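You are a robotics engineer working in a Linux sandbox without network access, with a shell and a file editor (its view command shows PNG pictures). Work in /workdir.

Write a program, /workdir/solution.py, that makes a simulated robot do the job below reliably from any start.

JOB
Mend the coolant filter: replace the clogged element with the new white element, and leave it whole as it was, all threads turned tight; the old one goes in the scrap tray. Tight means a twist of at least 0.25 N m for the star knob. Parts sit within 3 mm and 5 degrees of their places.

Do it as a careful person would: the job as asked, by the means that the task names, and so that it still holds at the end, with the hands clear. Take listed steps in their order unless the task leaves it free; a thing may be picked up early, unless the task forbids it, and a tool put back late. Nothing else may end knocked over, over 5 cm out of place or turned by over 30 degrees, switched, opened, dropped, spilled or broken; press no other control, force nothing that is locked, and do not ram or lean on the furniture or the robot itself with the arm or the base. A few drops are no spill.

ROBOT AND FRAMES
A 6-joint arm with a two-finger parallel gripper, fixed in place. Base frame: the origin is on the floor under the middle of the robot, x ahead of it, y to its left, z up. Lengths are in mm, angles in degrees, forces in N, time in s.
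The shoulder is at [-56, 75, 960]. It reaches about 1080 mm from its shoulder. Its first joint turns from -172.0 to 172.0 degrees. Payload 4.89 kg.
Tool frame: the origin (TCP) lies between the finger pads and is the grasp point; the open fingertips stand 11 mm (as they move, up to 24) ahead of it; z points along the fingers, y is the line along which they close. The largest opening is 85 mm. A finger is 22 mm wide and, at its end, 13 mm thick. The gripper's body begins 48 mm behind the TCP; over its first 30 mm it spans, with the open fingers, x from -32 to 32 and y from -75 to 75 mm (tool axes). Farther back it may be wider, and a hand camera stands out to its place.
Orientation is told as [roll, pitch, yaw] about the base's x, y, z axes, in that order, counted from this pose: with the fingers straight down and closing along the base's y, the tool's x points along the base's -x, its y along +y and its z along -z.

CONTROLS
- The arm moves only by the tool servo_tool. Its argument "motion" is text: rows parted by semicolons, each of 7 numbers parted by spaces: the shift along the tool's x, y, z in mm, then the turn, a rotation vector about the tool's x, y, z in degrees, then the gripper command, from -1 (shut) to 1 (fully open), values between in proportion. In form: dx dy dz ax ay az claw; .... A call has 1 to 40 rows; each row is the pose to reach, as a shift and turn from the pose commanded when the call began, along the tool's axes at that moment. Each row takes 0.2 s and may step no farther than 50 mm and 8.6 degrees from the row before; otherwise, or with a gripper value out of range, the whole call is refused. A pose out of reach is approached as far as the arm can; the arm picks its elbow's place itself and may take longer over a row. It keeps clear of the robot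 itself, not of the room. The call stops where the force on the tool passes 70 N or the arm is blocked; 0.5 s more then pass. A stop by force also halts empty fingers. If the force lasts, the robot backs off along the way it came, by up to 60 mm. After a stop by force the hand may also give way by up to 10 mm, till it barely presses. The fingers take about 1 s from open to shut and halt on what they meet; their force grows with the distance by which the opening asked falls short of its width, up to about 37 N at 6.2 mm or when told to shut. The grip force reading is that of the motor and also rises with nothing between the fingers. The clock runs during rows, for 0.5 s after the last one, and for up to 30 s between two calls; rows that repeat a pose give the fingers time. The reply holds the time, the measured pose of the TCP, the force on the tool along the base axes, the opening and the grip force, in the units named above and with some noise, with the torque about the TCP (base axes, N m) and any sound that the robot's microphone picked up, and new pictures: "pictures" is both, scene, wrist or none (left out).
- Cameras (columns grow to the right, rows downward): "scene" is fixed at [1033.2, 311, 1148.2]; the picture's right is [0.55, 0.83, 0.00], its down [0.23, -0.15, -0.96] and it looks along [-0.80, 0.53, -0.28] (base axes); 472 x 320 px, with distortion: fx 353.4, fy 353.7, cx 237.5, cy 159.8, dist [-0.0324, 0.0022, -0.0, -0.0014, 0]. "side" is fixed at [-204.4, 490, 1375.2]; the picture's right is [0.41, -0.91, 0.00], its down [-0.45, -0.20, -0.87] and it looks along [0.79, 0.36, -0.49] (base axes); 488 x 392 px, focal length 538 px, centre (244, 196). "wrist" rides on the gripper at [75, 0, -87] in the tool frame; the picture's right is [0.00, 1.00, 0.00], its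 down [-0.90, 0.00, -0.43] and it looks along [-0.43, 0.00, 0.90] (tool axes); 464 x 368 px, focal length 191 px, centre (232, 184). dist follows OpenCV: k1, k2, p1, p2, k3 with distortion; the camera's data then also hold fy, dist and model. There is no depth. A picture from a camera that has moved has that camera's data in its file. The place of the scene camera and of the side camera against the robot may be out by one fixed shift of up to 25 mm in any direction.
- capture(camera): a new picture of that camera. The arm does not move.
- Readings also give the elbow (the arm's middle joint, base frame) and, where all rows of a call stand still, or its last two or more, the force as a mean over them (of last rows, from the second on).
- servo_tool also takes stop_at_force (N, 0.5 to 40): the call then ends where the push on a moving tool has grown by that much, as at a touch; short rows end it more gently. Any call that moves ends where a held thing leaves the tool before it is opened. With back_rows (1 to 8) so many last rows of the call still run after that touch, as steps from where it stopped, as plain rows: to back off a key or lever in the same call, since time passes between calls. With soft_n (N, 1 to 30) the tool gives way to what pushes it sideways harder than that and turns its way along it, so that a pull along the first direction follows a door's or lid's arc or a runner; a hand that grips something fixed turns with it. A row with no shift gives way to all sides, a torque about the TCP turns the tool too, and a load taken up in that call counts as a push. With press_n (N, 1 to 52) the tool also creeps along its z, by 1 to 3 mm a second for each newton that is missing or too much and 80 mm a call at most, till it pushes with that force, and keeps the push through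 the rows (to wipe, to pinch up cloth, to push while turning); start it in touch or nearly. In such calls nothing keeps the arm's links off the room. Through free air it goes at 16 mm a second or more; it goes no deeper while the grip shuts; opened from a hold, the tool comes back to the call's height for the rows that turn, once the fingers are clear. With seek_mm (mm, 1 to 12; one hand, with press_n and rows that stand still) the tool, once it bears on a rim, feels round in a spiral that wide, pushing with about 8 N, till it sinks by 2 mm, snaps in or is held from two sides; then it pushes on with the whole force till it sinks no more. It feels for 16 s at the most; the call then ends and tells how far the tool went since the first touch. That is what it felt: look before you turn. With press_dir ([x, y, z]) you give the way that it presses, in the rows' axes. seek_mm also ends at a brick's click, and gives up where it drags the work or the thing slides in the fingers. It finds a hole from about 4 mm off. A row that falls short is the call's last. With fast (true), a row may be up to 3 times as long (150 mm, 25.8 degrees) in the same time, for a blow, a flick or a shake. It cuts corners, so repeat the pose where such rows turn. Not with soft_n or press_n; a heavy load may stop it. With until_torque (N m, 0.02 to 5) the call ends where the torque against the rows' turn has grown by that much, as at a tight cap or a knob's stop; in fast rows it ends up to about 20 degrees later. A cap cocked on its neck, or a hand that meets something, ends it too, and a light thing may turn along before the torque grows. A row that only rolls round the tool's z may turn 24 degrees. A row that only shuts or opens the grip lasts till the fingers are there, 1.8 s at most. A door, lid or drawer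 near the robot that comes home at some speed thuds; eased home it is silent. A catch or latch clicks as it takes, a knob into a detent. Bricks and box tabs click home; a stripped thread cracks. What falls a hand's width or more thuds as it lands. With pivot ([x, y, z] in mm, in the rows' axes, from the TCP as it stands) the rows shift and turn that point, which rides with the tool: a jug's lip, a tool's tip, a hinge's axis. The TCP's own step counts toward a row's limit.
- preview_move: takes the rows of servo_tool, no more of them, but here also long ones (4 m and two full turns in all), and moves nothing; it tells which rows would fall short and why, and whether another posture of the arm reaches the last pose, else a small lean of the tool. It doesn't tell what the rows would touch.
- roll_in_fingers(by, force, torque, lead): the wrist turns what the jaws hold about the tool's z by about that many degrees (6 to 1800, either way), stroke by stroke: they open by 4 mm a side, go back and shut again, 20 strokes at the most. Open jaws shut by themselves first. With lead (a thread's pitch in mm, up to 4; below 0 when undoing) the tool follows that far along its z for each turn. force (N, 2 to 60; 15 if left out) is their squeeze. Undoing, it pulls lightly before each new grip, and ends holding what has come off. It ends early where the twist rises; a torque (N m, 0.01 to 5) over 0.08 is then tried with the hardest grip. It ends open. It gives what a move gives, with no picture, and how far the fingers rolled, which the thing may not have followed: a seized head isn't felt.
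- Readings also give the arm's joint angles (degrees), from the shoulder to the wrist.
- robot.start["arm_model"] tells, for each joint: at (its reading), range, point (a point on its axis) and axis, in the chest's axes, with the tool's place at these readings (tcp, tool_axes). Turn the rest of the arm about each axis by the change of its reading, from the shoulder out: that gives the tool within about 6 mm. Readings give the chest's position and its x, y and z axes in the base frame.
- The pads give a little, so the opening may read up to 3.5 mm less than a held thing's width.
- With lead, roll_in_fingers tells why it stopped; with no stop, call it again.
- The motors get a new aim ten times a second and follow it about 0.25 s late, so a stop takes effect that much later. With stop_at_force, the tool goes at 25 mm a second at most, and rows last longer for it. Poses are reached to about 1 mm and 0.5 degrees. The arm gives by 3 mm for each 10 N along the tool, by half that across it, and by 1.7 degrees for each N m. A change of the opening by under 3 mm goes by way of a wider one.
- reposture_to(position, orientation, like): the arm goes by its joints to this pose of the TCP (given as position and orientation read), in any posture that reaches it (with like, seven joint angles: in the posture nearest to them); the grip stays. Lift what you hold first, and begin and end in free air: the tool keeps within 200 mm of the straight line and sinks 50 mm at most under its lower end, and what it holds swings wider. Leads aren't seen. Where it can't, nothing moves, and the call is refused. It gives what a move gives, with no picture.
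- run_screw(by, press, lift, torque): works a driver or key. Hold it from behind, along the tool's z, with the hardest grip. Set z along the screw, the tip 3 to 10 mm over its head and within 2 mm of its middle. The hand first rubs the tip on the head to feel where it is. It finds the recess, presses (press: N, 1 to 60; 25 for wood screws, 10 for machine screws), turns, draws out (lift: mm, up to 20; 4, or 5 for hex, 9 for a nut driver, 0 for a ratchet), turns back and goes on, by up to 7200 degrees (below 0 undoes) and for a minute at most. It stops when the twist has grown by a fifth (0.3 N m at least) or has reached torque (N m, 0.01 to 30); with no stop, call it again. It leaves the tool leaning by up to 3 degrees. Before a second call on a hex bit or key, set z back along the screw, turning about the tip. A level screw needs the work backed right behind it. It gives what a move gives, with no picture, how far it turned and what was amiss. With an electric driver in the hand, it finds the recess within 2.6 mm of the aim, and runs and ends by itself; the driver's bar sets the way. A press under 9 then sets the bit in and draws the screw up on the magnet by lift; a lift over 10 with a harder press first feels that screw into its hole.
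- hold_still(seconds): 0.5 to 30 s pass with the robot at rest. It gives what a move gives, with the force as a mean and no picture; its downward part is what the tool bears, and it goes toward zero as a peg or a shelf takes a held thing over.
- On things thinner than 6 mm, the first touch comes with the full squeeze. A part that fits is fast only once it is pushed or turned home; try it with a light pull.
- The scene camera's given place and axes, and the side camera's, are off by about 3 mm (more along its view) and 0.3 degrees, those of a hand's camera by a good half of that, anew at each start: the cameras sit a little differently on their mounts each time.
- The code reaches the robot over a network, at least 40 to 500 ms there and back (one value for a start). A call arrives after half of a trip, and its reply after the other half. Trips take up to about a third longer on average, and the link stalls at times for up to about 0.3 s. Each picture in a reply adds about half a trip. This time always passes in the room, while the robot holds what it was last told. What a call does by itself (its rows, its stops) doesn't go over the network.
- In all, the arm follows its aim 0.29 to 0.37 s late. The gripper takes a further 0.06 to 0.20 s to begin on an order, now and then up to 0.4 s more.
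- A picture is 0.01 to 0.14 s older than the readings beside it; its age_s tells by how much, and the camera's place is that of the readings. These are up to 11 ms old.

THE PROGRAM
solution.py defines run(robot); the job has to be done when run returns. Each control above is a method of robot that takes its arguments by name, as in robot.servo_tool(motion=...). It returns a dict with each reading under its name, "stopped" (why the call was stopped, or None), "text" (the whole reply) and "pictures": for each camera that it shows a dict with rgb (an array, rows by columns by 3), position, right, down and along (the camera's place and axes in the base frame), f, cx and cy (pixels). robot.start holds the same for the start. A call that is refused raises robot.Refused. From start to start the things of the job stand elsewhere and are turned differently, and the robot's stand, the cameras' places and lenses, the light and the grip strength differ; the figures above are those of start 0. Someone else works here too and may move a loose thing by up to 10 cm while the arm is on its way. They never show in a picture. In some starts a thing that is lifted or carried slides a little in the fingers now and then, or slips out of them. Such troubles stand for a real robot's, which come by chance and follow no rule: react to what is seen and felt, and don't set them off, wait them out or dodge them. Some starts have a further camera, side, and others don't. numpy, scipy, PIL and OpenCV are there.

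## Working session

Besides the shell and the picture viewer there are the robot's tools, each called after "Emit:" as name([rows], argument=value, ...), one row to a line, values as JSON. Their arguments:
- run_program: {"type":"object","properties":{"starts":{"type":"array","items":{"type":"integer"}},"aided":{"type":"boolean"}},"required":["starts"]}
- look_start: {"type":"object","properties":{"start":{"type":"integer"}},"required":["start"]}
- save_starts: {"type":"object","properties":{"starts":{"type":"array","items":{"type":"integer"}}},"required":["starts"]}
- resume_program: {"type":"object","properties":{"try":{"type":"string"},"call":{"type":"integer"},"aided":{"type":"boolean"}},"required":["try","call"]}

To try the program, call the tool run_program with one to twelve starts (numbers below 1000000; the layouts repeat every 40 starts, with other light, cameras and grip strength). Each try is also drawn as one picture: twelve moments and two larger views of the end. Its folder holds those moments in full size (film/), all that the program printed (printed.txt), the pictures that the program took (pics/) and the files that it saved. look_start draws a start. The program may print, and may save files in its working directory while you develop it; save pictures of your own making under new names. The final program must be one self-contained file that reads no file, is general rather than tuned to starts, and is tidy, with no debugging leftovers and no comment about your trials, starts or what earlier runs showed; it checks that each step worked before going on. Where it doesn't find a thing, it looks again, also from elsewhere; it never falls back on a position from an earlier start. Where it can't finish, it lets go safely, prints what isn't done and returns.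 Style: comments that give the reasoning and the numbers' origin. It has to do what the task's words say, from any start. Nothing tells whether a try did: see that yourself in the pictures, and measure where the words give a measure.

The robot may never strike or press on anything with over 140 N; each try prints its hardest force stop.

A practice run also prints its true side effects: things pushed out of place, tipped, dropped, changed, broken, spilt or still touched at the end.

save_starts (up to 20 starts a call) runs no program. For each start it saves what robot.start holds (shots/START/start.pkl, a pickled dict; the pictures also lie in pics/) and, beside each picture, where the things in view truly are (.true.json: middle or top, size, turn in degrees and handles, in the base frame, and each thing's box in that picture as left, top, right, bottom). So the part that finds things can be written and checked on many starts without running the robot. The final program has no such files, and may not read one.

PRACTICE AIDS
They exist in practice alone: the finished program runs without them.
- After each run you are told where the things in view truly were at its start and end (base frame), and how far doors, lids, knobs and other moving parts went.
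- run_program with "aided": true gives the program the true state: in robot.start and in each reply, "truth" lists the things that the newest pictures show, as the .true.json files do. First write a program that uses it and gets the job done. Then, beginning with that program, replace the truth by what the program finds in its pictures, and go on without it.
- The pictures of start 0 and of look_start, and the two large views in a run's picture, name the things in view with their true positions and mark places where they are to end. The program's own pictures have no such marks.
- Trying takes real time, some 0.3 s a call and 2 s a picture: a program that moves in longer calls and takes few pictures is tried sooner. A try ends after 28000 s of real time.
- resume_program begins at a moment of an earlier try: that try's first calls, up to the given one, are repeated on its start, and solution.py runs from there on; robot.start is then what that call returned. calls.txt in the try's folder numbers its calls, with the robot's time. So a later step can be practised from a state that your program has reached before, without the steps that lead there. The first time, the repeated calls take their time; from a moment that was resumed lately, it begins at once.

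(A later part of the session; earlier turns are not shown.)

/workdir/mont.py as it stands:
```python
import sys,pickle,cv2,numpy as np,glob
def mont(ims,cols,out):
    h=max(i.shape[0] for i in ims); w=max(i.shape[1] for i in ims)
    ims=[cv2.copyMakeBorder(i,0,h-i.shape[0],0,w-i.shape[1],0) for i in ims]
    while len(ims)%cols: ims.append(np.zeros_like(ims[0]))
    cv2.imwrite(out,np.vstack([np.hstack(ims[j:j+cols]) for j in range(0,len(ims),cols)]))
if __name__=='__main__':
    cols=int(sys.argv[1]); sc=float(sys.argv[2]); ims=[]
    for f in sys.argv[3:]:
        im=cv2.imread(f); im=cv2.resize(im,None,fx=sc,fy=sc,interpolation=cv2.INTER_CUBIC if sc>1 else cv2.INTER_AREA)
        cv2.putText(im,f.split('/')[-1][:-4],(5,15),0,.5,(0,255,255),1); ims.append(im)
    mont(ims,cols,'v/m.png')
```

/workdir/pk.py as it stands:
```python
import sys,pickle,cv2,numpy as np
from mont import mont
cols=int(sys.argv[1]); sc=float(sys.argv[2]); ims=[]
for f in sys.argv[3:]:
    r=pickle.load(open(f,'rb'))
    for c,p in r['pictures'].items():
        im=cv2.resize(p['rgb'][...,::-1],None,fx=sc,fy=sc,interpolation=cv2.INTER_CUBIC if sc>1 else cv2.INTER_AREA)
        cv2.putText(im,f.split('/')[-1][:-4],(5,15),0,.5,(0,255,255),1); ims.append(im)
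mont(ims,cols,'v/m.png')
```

```bash
cd /workdir; grep -A9 "SNAP canheld" runs/012_start5/log.txt | cut -c1-210; echo; grep -A4 "SNAP canseat" runs/012_start23/log.txt | cut -c1-210; echo; grep -A200 "SNAP knobabove" runs/012_start24/log.txt | grep -v ^grip| cut -c1-170; python3 pk.py 4 1 runs/012_start5/*_can{held,low,left}.pkl runs/012_start*{0,16,38}/*_whiteabove.pkl runs/012_start{7,13,24}/*_knob{above,pre}.pkl
```

```text
SNAP canheld [('white e', [652.0, 137.0, 776.0], 0), ('filter ', [726.0, 188.0, 946.0], 0), ('star kn', [570.0, 246.0, 753.0], 0), ('clogged', [725.0, 188.0, 822.0], 0), ('scrap t', [852.0, 74.0, 755.0], 0)]
go 139.4 [808.7, 330.1, 981.1] [0.3, 0.1, 16.0] F [-0.2, 0.1, -2.3] Mz 0.0 w 55.8 35.9 
go 141.8 [811.7, 328.7, 844.5] [0.1, -0.4, 16.1] F [-2.9, -0.7, 9.9] Mz 0.03 w 55.7 34.8 ['heard: thud']
SNAP canlow [('white e', [652.0, 137.0, 776.0], 0), ('filter ', [811.0, 329.0, 787.0], 0), ('star kn', [570.0, 246.0, 753.0], 0), ('clogged', [725.0, 188.0, 822.0], 0), ('scrap t', [852.0, 74.0, 755.0], 0)]
down 143.2 [811.7, 328.5, 843.7] [-0.1, -0.6, 16.2] F [-0.3, -0.2, -0.4] Mz 0.01 w 55.7 36.0 ["stopped in row 1: the force on the tool changed by as much as was asked; the commanded pose now lies on the row's l
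grip 144.8 [811.8, 328.4, 843.7] [0.2, -0.2, 15.6] F [-0.09, 0.08, 0.0] Mz 0.0 w 85.3 0.0 
go 146.2 [812.6, 327.5, 903.1] [0.2, -0.2, 15.6] F [0.5, -1.2, 0.6] Mz -0.01 w 85.3 0.0 
SNAP canleft [('white e', [652.0, 137.0, 776.0], 0), ('filter ', [811.0, 329.0, 787.0], 0), ('star kn', [570.0, 246.0, 753.0], 0), ('clogged', [725.0, 188.0, 822.0], 0), ('scrap t', [852.0, 74.0, 755.0], 0)]
go 147.6 [812.7, 329.2, 950.0] [0.1, -0.2, 15.6] F [-0.1, -0.8, 0.3] Mz 0.03 w 85.3 0.1 
go 149.6 [725.1, 187.0, 930.6] [0.1, 0.3, 16.1] F [-0.3, 0.1, 1.1] Mz -0.03 w 85.3 0.1 

SNAP canseat [('white e', [713.0, -596.0, 776.0], 0), ('filter ', [645.0, -530.0, 827.0], 0), ('star kn', [575.0, -380.0, 753.0], 0), ('scrap t', [655.0, -700.0, 755.0], 0)]
go 153.0 [643.4, -529.7, 965.6] [-0.1, 0.0, -42.1] F [0.7, 0.4, -0.4] Mz -0.03 w 0.0 28.9 ['stopped in row 9: the held thing left the tool; the commanded pose is now the measured one']
SNAP canheld [('white e', [713.0, -596.0, 776.0], 0), ('filter ', [644.0, -531.0, 827.0], 0), ('star kn', [575.0, -380.0, 753.0], 0), ('scrap t', [655.0, -700.0, 755.0], 0)]
LOST can
go 154.8 [642.8, -530.3, 1005.4] [-0.1, -0.1, -42.1] F [0.3, -0.9, 0.5] Mz 0.0 w 0.0 29.0 

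SNAP knobabove [('white e', [431.0, 644.0, 822.0], 0), ('filter ', [430.0, 646.0, 827.0], 0), ('star kn', [429.0, 645.0, 912.0], 0), ('clogged', [600.0, 655.0, 780.0], 0)
go 224.5 [430.6, 644.5, 924.6] [0.1, -0.1, -179.9] F [0.6, 0.5, -0.5] Mz -0.01 w 37.7 32.2 
in 226.3 [430.6, 644.9, 906.8] [0.1, -0.1, -179.8] F [-3.5, -2.9, -0.4] Mz -0.02 w 37.7 32.6 ["stopped in row 1: the force on the tool changed by as much as was asked; th
SNAP knobin [('white e', [431.0, 644.0, 822.0], 0), ('filter ', [430.0, 646.0, 827.0], 0), ('star kn', [430.0, 645.0, 894.0], 0), ('clogged', [600.0, 655.0, 780.0], 0), (
turn 229.7 [429.8, 645.3, 905.6] [0.1, 0.1, -59.6] F [-6.5, 0.1, 1.7] Mz 0.05 w 37.7 32.3 
turn 234.5 [431.8, 645.5, 903.7] [0.3, -0.1, -179.7] F [0.0, 0.2, -0.3] Mz -0.01 w 57.8 0.1 
turn 239.0 [429.2, 646.6, 903.1] [0.1, 0.3, -59.8] F [-5.4, 1.8, 0.4] Mz 0.01 w 37.7 33.1 
turn 243.8 [432.0, 645.5, 902.9] [0.1, -0.1, -179.8] F [-0.7, -0.9, -0.4] Mz 0.0 w 57.5 0.1 
turn 249.4 [428.9, 646.7, 902.4] [0.0, 0.2, -59.8] F [-9.4, 3.3, 1.3] Mz 0.0 w 37.5 32.1 
turn 254.1 [432.2, 645.6, 902.4] [0.0, -0.2, -179.9] F [0.1, -0.3, 0.3] Mz 0.01 w 57.6 0.1 
turn 258.4 [428.8, 646.8, 901.8] [-0.1, 0.2, -59.4] F [-8.0, 0.8, 1.8] Mz 0.01 w 37.5 32.7 
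turn 263.3 [431.7, 645.5, 902.3] [0.2, 0.1, -179.8] F [-1.1, 0.0, 0.1] Mz -0.01 w 57.7 0.0 
turn 268.7 [429.0, 646.6, 901.2] [0.0, 0.3, -59.3] F [-6.4, 4.2, 1.9] Mz 0.07 w 37.8 32.5 
turn 273.5 [431.9, 644.6, 900.8] [0.1, -0.2, -179.6] F [0.8, -0.4, 0.0] Mz 0.06 w 57.6 0.1 
turn 278.6 [429.0, 646.8, 900.1] [0.2, 0.0, -59.5] F [-6.3, 3.9, -0.4] Mz 0.04 w 37.9 33.2 
turn 283.3 [432.5, 645.7, 900.3] [0.2, 0.1, -179.9] F [0.2, -0.7, 0.2] Mz 0.0 w 57.8 0.0 
turn 287.9 [428.8, 647.2, 899.6] [0.2, 0.2, -59.2] F [-6.7, 3.8, -0.2] Mz 0.07 w 38.2 33.2 
turn 292.7 [431.3, 645.2, 899.8] [0.1, -0.1, -179.8] F [0.2, -0.1, -0.1] Mz -0.05 w 57.8 0.0 
turn 297.9 [429.3, 646.2, 898.9] [0.2, 0.0, -59.9] F [-6.6, 2.1, 2.5] Mz 0.02 w 37.9 32.2 
turn 302.8 [431.5, 645.1, 898.4] [0.1, -0.1, -179.7] F [-0.1, 0.2, -0.4] Mz 0.0 w 57.7 0.0 
turn 305.6 [430.7, 644.4, 898.8] [0.2, -0.1, 140.7] F [-3.2, -1.4, 2.5] Mz -0.48 w 38.2 33.0 ['stopped in row 4: the torque grew by the amount asked; the commanded pose i
SNAP snug [('white e', [431.0, 644.0, 822.0], 0), ('filter ', [430.0, 646.0, 827.0], 0), ('star kn', [430.0, 645.0, 887.0], 0), ('clogged', [600.0, 655.0, 780.0], 0), ('s
roll 318.9 [430.7, 644.4, 898.4] [0.1, 0.0, 142.7] F [-0.05, 0.01, 0.02] Mz 0.02 w 55.7 0.2 ['fingers rolled: 0.0', 'strokes: 2', 'stopped: the twist at the wrist rose to
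go 320.9 [429.9, 644.2, 959.5] [0.0, 0.0, 142.7] F [-0.6, 1.0, 0.5] Mz -0.02 w 57.8 0.0 
SNAP end [('white e', [431.0, 644.0, 822.0], 0), ('filter ', [430.0, 646.0, 827.0], 0), ('star kn', [430.0, 645.0, 887.0], 0), ('clogged', [600.0, 655.0, 780.0], 0), ('sc
```

View /workdir/v/m.png

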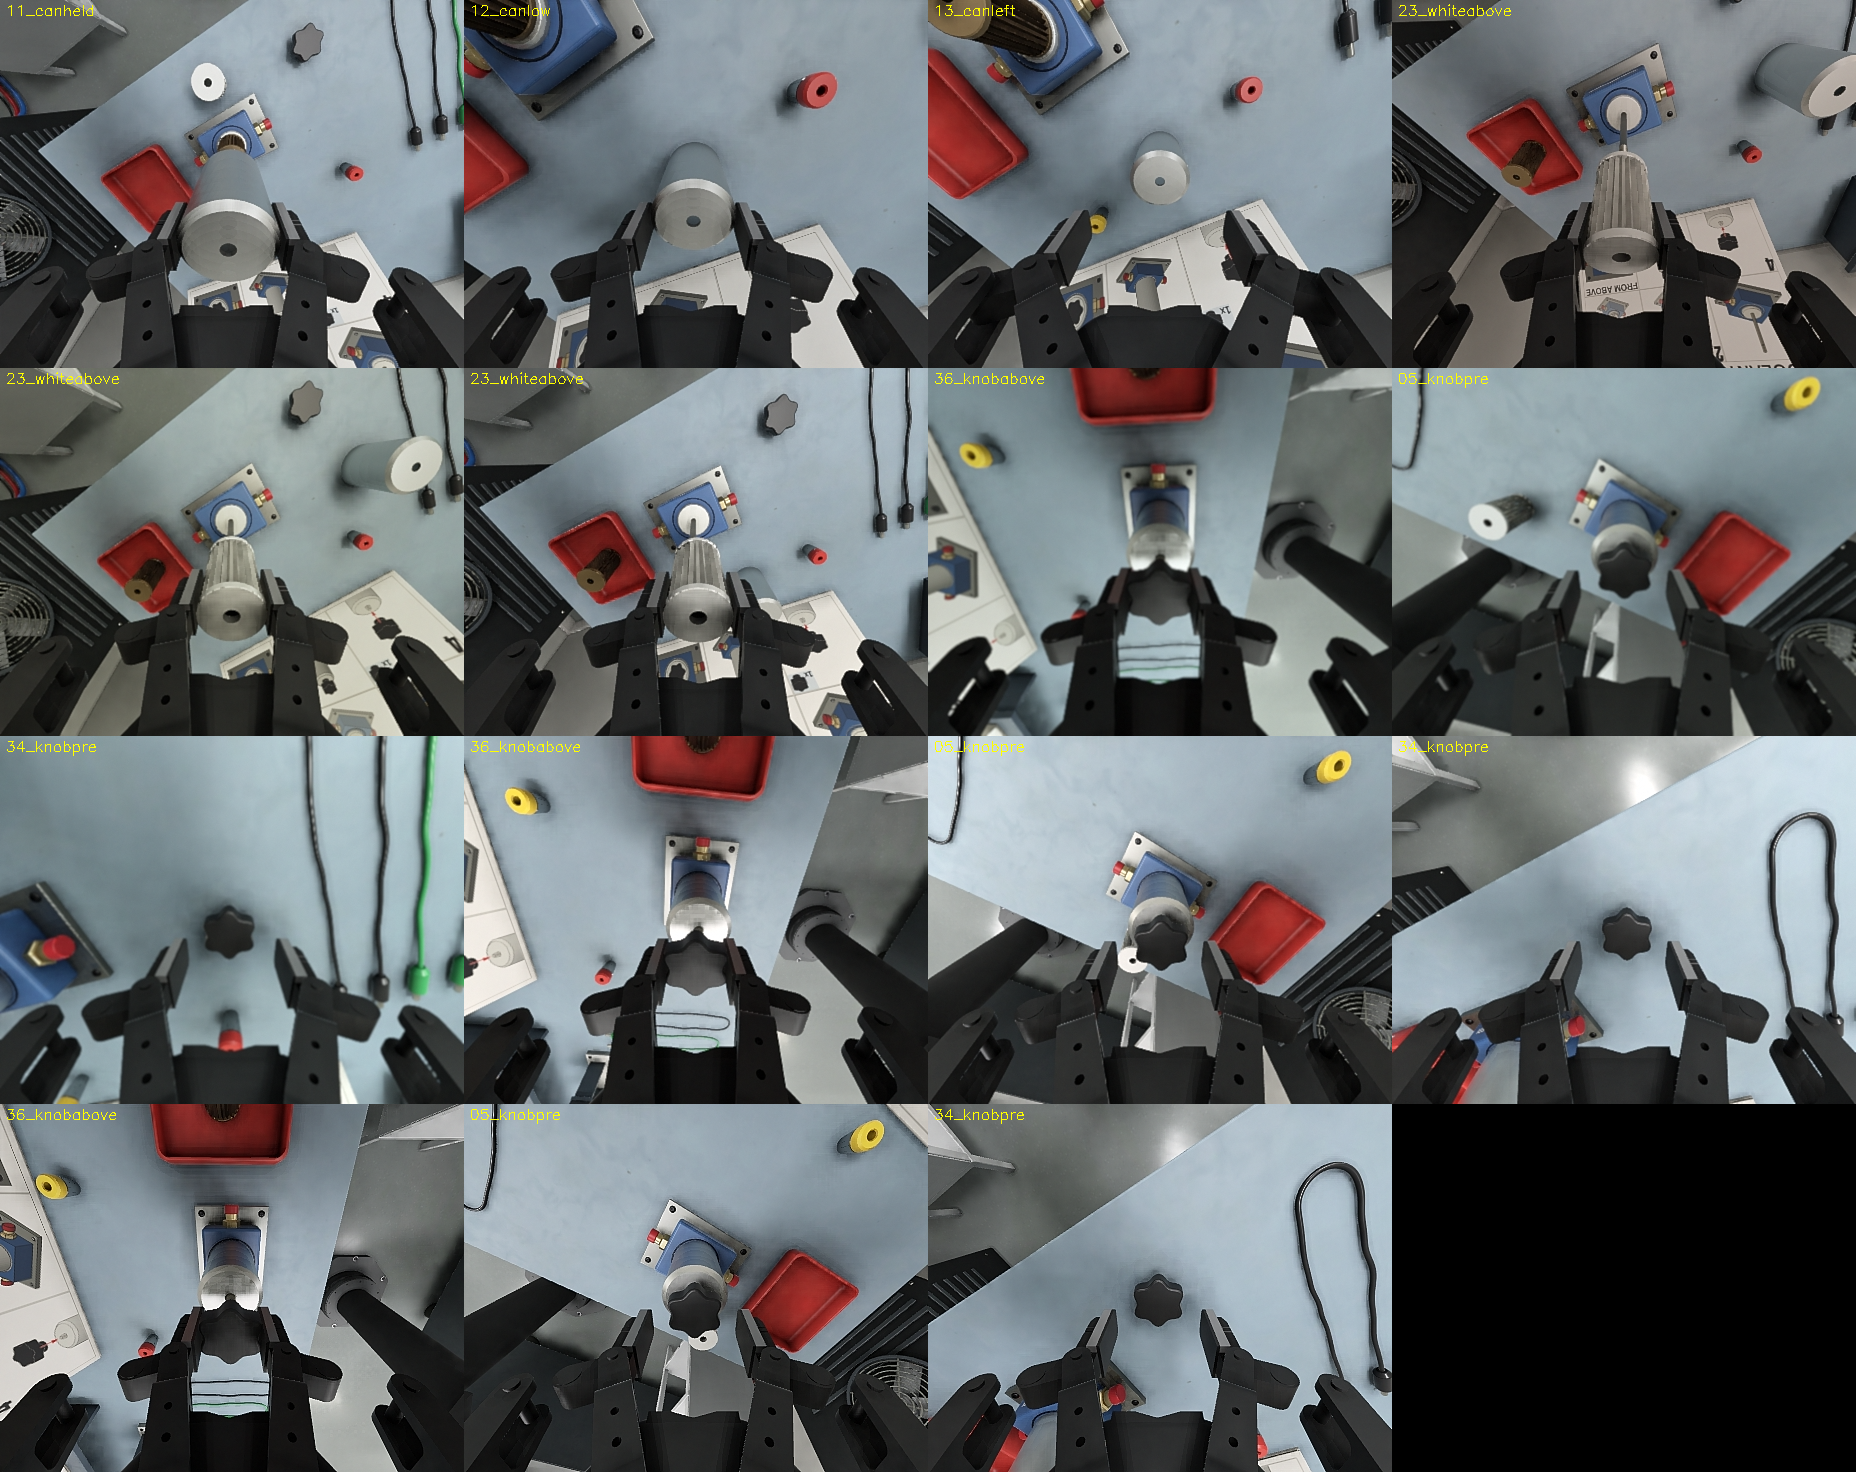

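```bash
cd /workdir; ls; cat aided1.py; nproc; free -g
```

```text
aided1.py
an1.py
ex1.py
ex2.py
ex3.py
ex4.py
ex5.py
ex6.py
ex7.py
exh.py
lib0.py
mont.py
pics
pk.py
runs
shots
solution.py
start0
summ.py
v
import numpy as np, cv2, pickle
from scipy.spatial.transform import Rotation as Rot
UP=np.array([0,0,1.])
LOG=[]
def print(*a):
    with open('log.txt','a') as f: f.write(' '.join(map(str,a))+'\n')
R0=np.diag([-1.,1,-1])
def rv(v): return Rot.from_rotvec(np.asarray(v,float),degrees=True).as_matrix()
def rot_of(o): return Rot.from_euler('xyz',o,degrees=True).as_matrix()@R0
def hand(yaw,lean=0): return rv([0,0,yaw])@R0@rv([0,lean,0])
def bearing(p): return np.degrees(np.arctan2(p[1],p[0]-60))
def wrap(a,m=360): return (a+m/2)%m-m/2
class Arm:
    def __init__(s,robot):
        s.r=robot; s.claw=1.; s.n=0; s.take(robot.start); s.m=robot.start['arm_model']; s.chest=np.array(robot.start['chest position'])
    def take(s,r):
        s.last=r; s.p=np.array(r['position'],float); s.R=rot_of(r['orientation']); s.q=np.array(r['joint angles'],float); return r
    def fk(s,q):
        R=np.eye(3); t=s.chest.copy(); J=[]
        for qi,q0,pt,ax in zip(q,s.m['at'],np.array(s.m['point']),np.array(s.m['axis'])):
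            J.append((R@ax,R@pt+t)); Q=rv(ax*(qi-q0)); t=t+R@(pt-Q@pt); R=R@Q
        p=R@s.m['tcp']+t
        return p,R@np.array(s.m['tool_axes']).T,np.array([np.r_[np.cross(a,p-o),200*a] for a,o in J]).T
    def ik(s,p,R):
        b=bearing(p); yaw=np.degrees(np.arctan2(-R[0,1],R[1,1]))
        q=np.array([b-10,30,0,60,90,90,wrap(b-10-yaw)])
        for i in range(40):
            p1,R1,J=s.fk(q); e=np.r_[p-p1,200*Rot.from_matrix(R@R1.T).as_rotvec()]
            if np.linalg.norm(e)<.5: return q if q[3]>14 and abs(q[6])<170 else None
            q=q+np.degrees(J.T@np.linalg.solve(J@J.T+100*np.eye(6),e)).clip(-15,15); q[3]=max(q[3],8)
    def log(s,tag):
        r=s.last; extra=[l for l in r['text'].split('\n') if not l.startswith(('chest','elbow','joint','time','position','orient','contact_f','moment','grip_w','finger_f','mean f'))]
        print(tag,r['time'],r['position'],r['orientation'],'F',r.get('mean force',r['contact_force']),'Mz',r['moment'][2],'w',r['grip_width'],r['finger_force'],str(extra)[:200] if extra else '')
    def rows(s,rs,tag='rows',**kw):
        s.take(s.r.servo_tool(motion=';'.join(' '.join('%.3f'%v for v in (*r,s.claw)) for r in rs),**kw)); s.log(tag); return s.last
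    def go(s,p=None,R=None,step=40,tag='go',hold=0,**kw):
        p=s.p if p is None else np.array(p,float); R=s.R if R is None else R
        q=s.ik(p,R); turn=Rot.from_matrix(R@s.R.T).as_rotvec(degrees=True)
        y0=np.degrees(np.arctan2(-s.R[0,1],s.R[1,1])); y1=np.degrees(np.arctan2(-R[0,1],R[1,1]))
        dy=wrap(y1-y0)
        if q is None: print('UNREACHABLE',p)
        else:
            want=(q[0]-q[6])-(s.q[0]-s.q[6]); dy+=360*round((want-dy)/360)
        rest=Rot.from_matrix((rv([0,0,dy])@s.R).T@R).as_rotvec(degrees=True)
        n=max(1,int(np.ceil(max(np.linalg.norm(p-s.p)/step,(abs(dy)+np.linalg.norm(rest))/8.3))))
        p0,Ra=s.p,s.R; way=[(p0+(p-p0)*f,rv([0,0,dy*f])@Ra@rv(rest*f)) for f in np.arange(1,n+1)/n]+[(p,R)]*hold
        pc,Rc=p0,Ra
        while way:
            part,way=way[:20],way[20:]
            r=s.rows([np.r_[Rc.T@(a-pc),Rot.from_matrix(Rc.T@B).as_rotvec(degrees=True)] for a,B in part],tag=tag,**kw)
            pc,Rc=part[-1]
            if r['stopped']:
                if 'passed its limit' in r['stopped']: print('ABORT'); raise SystemExit
                break
        return r
    def grip(s,c): s.claw=c; return s.rows([np.zeros(6)],tag='grip')
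    def turn(s,deg,**kw):
        n=int(np.ceil(abs(deg)/23.9))
        return s.rows([(0,0,1.25*deg/360*f*(s.claw<0),0,0,deg*f) for f in np.arange(1,n+1)/n],tag='turn',**kw)
    def snap(s,name):
        r=s.r.capture(camera='wrist'); r['state']={k:v for k,v in s.last.items() if k not in ('pictures','truth')}
        pickle.dump(r,open(f'{s.n:02d}_{name}.pkl','wb')); s.n+=1
        for t in r['truth']: s.known[t['name']]=t
        print('SNAP',name,[(t['name'][:7],t.get('centre',t.get('top')),t.get('tilt')) for t in r['truth'] if t['name'] in ('star knob','filter canister','white element','clogged element','scrap tray')])
        return r
    known={}
def run(robot):
    a=Arm(robot)
    for t in robot.start['truth']: a.known[t['name']]=t
    pickle.dump(robot.start,open('start.pkl','wb'))
    def top(n):
        t=a.known[n]; return np.array([*t['centre'][:2],t['foot_top_z'][1]],float)
    F=top('star knob'); F[2]=740; b=bearing(F); rad=rv([0,0,b])@[1,0,0]
    def view(target,yaw,dist,name,lean=0,off=0):
        for l in (0,-8,8,-16,16,-24,24,-32,32):
            R=hand(yaw,lean+l); p=target-R@(np.array([75,0,-87])+dist*rv([0,-25.4+10+off,0])@UP)
            if a.ik(p,R) is not None: break
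        a.go(p,R,hold=1); return a.snap(name)
    def over(p,R,z=990):
        if a.p[2]<z-30: a.go([*a.p[:2],min(z,a.p[2]+200)] if a.ik(np.array([*a.p[:2],z]),a.R) is not None else [*a.p[:2],z-40])
        a.go(p,R)
    view(F,b,450,'over')
    for dy in (-125,-45,45,125): view(F+UP*160,b+dy,150,'cal',off=-5)
    ky=a.known['star knob']['yaw']
    y=b+wrap(ky-b,60)-120
    a.claw=.35; a.go(F+UP*185,hand(y),hold=1); a.snap('knobpre'); a.go(F+UP*160.5,hand(y))
    for k in range(12):
        a.grip(-1); a.turn(-240)
        z=a.p[2]
        if k>5:
            r=a.rows([(0,0,-1.5*i,0,0,0) for i in range(1,7)],stop_at_force=5,tag='pull')
            if not r['stopped'] and a.p[2]>z+6: break
        a.grip(.35); a.turn(240)
    def held(n):
        if a.last['grip_width']<20: print('LOST',n); a.go(a.p+UP*40); a.snap('lost'); a.grip(1); a.snap('lost'); view(F,b,400,'lost'); raise SystemExit
    try:
        a.go(a.p+UP*25); a.go(R=hand(b+wrap(y-b,60)),hold=1); a.snap('knobheld'); held('knob')
        obs=[(np.array(t['centre'][:2]),20) for n,t in a.known.items() if 'collet' in n or n=='white element']+[(F[:2],75)]
        Q=rv([0,0,ky]); cand=[F+Q@[x,y_,0] for x in range(-200,101,10) for y_ in range(-70,181,10) if not (x>40 and y_<150)]
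        cand=[c for c in cand if np.linalg.norm(c[:2]-[60,0])<860]
        def spot():
            c=max(cand,key=lambda c:min(min(np.linalg.norm(c[:2]-o)-r for o,r in obs),90)-.05*np.linalg.norm(c-F)); obs.append((c[:2],28)); return c
        def yaw_at(c,lean=0,z=(60,230)):
            def cost(y_):
                R=hand(y_,lean)
                if any(a.ik(np.array([*c[:2],740+h]),R) is None for h in z): return 1e9
                pts=[c[:2]+(R@v)[:2] for v in ([0,60,0],[0,-60,0],[80,0,-87],[-30,0,-87])]
                return -min(min(np.linalg.norm(p-o)-r*(1 if r<70 else .5) for o,r in obs if np.linalg.norm(o-c[:2])>5 for p in pts),50)+.05*abs(y_-b)
            y_=min(b+np.arange(-150,151,15),key=cost); return y_,cost(y_)
        def put(n,c,drop,R,claw):
            a.go([*c[:2],a.p[2]],R); held(n); a.go([*c[:2],c[2]+drop+20],hold=1); a.snap(n+'low'); held(n)
            a.go([*c[:2],c[2]+drop-12],stop_at_force=4,tag='down'); a.grip(claw); a.go(a.p+UP*60,hold=1); a.snap(n+'left')
        K=spot(); C=spot(); yk=yaw_at(K)[0]; yc=yaw_at(C)[0]
        put('knob',K,33,hand(yk),.35)
        a.claw=1; a.go(a.p*[1,1,0]+UP*930); a.go(F+UP*190,hand(b),hold=1); a.snap('canpre'); a.go(F+UP*120); a.grip(-1); a.snap('canseat')
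        a.go(F+UP*240,step=15,hold=1); a.snap('canheld'); held('can'); put('can',C,80,hand(yc),1)
        T=np.array(a.known['filter scrap tray']['top'],float)
        for lean in (0,-8,-16,-24):
            if a.ik(T+UP*220,hand(bearing(T),lean)) is not None: break
        a.go(a.p*[1,1,0]+UP*950); a.go(F+UP*190,hand(b,lean),hold=1); a.snap('oldpre'); a.claw=.5; a.go(F+UP*108); a.grip(-1)
        a.go(F+UP*222,step=15,hold=1); a.snap('oldheld'); held('old'); T=np.array(a.known['filter scrap tray']['top'],float)
        put('old',T,62,hand(bearing(T),lean),.5)
        a.claw=1; a.go(a.p*[1,1,0]+UP*950); view(F,b,350,'over2')
        def pick(n,name,depth,claw,snapyaw=False):
            for i in range(3):
                W=top(n)
                for lean in (0,-8,-16,-24):
                    y_,c=yaw_at(W,lean)
                    if c<1e8: break
                if snapyaw: y_=y_+wrap(a.known[n]['yaw']-y_,60)
                a.claw=1; a.go(a.p*[1,1,0]+UP*max(940,a.p[2])); a.go([*W[:2],950],hand(y_,lean),hold=1); a.snap(name+'far')
                if np.linalg.norm(top(n)-W)>5: print('MOVED'); continue
                a.claw=claw; a.go(W+UP*35,hold=1); a.snap(name+'pre')
                if np.linalg.norm(top(n)-W)>5: print('MOVED'); continue
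                a.go(W-UP*depth); a.grip(-1); a.snap(name+'grip'); return lean
        def fit(n,name,h,seat,claw,lean,R):
            a.go(a.p*[1,1,0]+UP*(740+144+h+12),hold=1); held(n); a.snap(name+'up'); a.go(F+UP*(144+h+12),R,hold=1); held(n); a.snap(name+'above')
            c=top(n); a.go(a.p+[*(F-c)[:2],0]); xy=a.p[:2].copy()
            for i in range(3):
                a.go([*xy,740+seat+h-4],stop_at_force=6,tag='in')
                if a.p[2]<740+seat+h+3: break
                a.rows([np.zeros(6)]*3,press_n=8,seek_mm=4,tag='seek'); xy=a.p[:2].copy()
            a.snap(name+'in')
        lean=pick('white element','white',10,.6); fit('white element','white',62,46,.5,lean,hand(b,lean)); a.grip(.6); a.go(a.p+UP*70,hold=1); a.snap('whiteon')
        lean=pick('filter canister','can',14,1); fit('filter canister','can',80,40,1,lean,hand(b,lean)); a.grip(1); a.go(a.p+UP*70,hold=1); a.snap('canon')
        pick('star knob','knob',-.5,.35,True); a.go(a.p*[1,1,0]+UP*925); held('knob'); a.go(F+UP*185,hand(b+120),hold=1); a.snap('knobabove'); held('knob')
        a.go(a.p+[*(F-top('star knob'))[:2],0]); a.go(a.p-UP*25,stop_at_force=4,tag='in'); a.snap('knobin')
        for k in range(12):
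            r=a.turn(240,until_torque=.3,press_n=4) if k==0 else a.turn(240,until_torque=.3)
            if r['stopped']: break
            a.grip(.35); a.turn(-240); a.grip(-1)
        a.snap('snug')
        a.take(robot.roll_in_fingers(by=90,force=30,lead=1.25,torque=.45)); a.log('roll'); a.claw=.35
        a.go(a.p+UP*60,hold=1); a.snap('end')
    except SystemExit: pass
2
               total        used        free      shared  buff/cache   available
Mem:               3           0           3           0           0           3
Swap:              0           0           0
```

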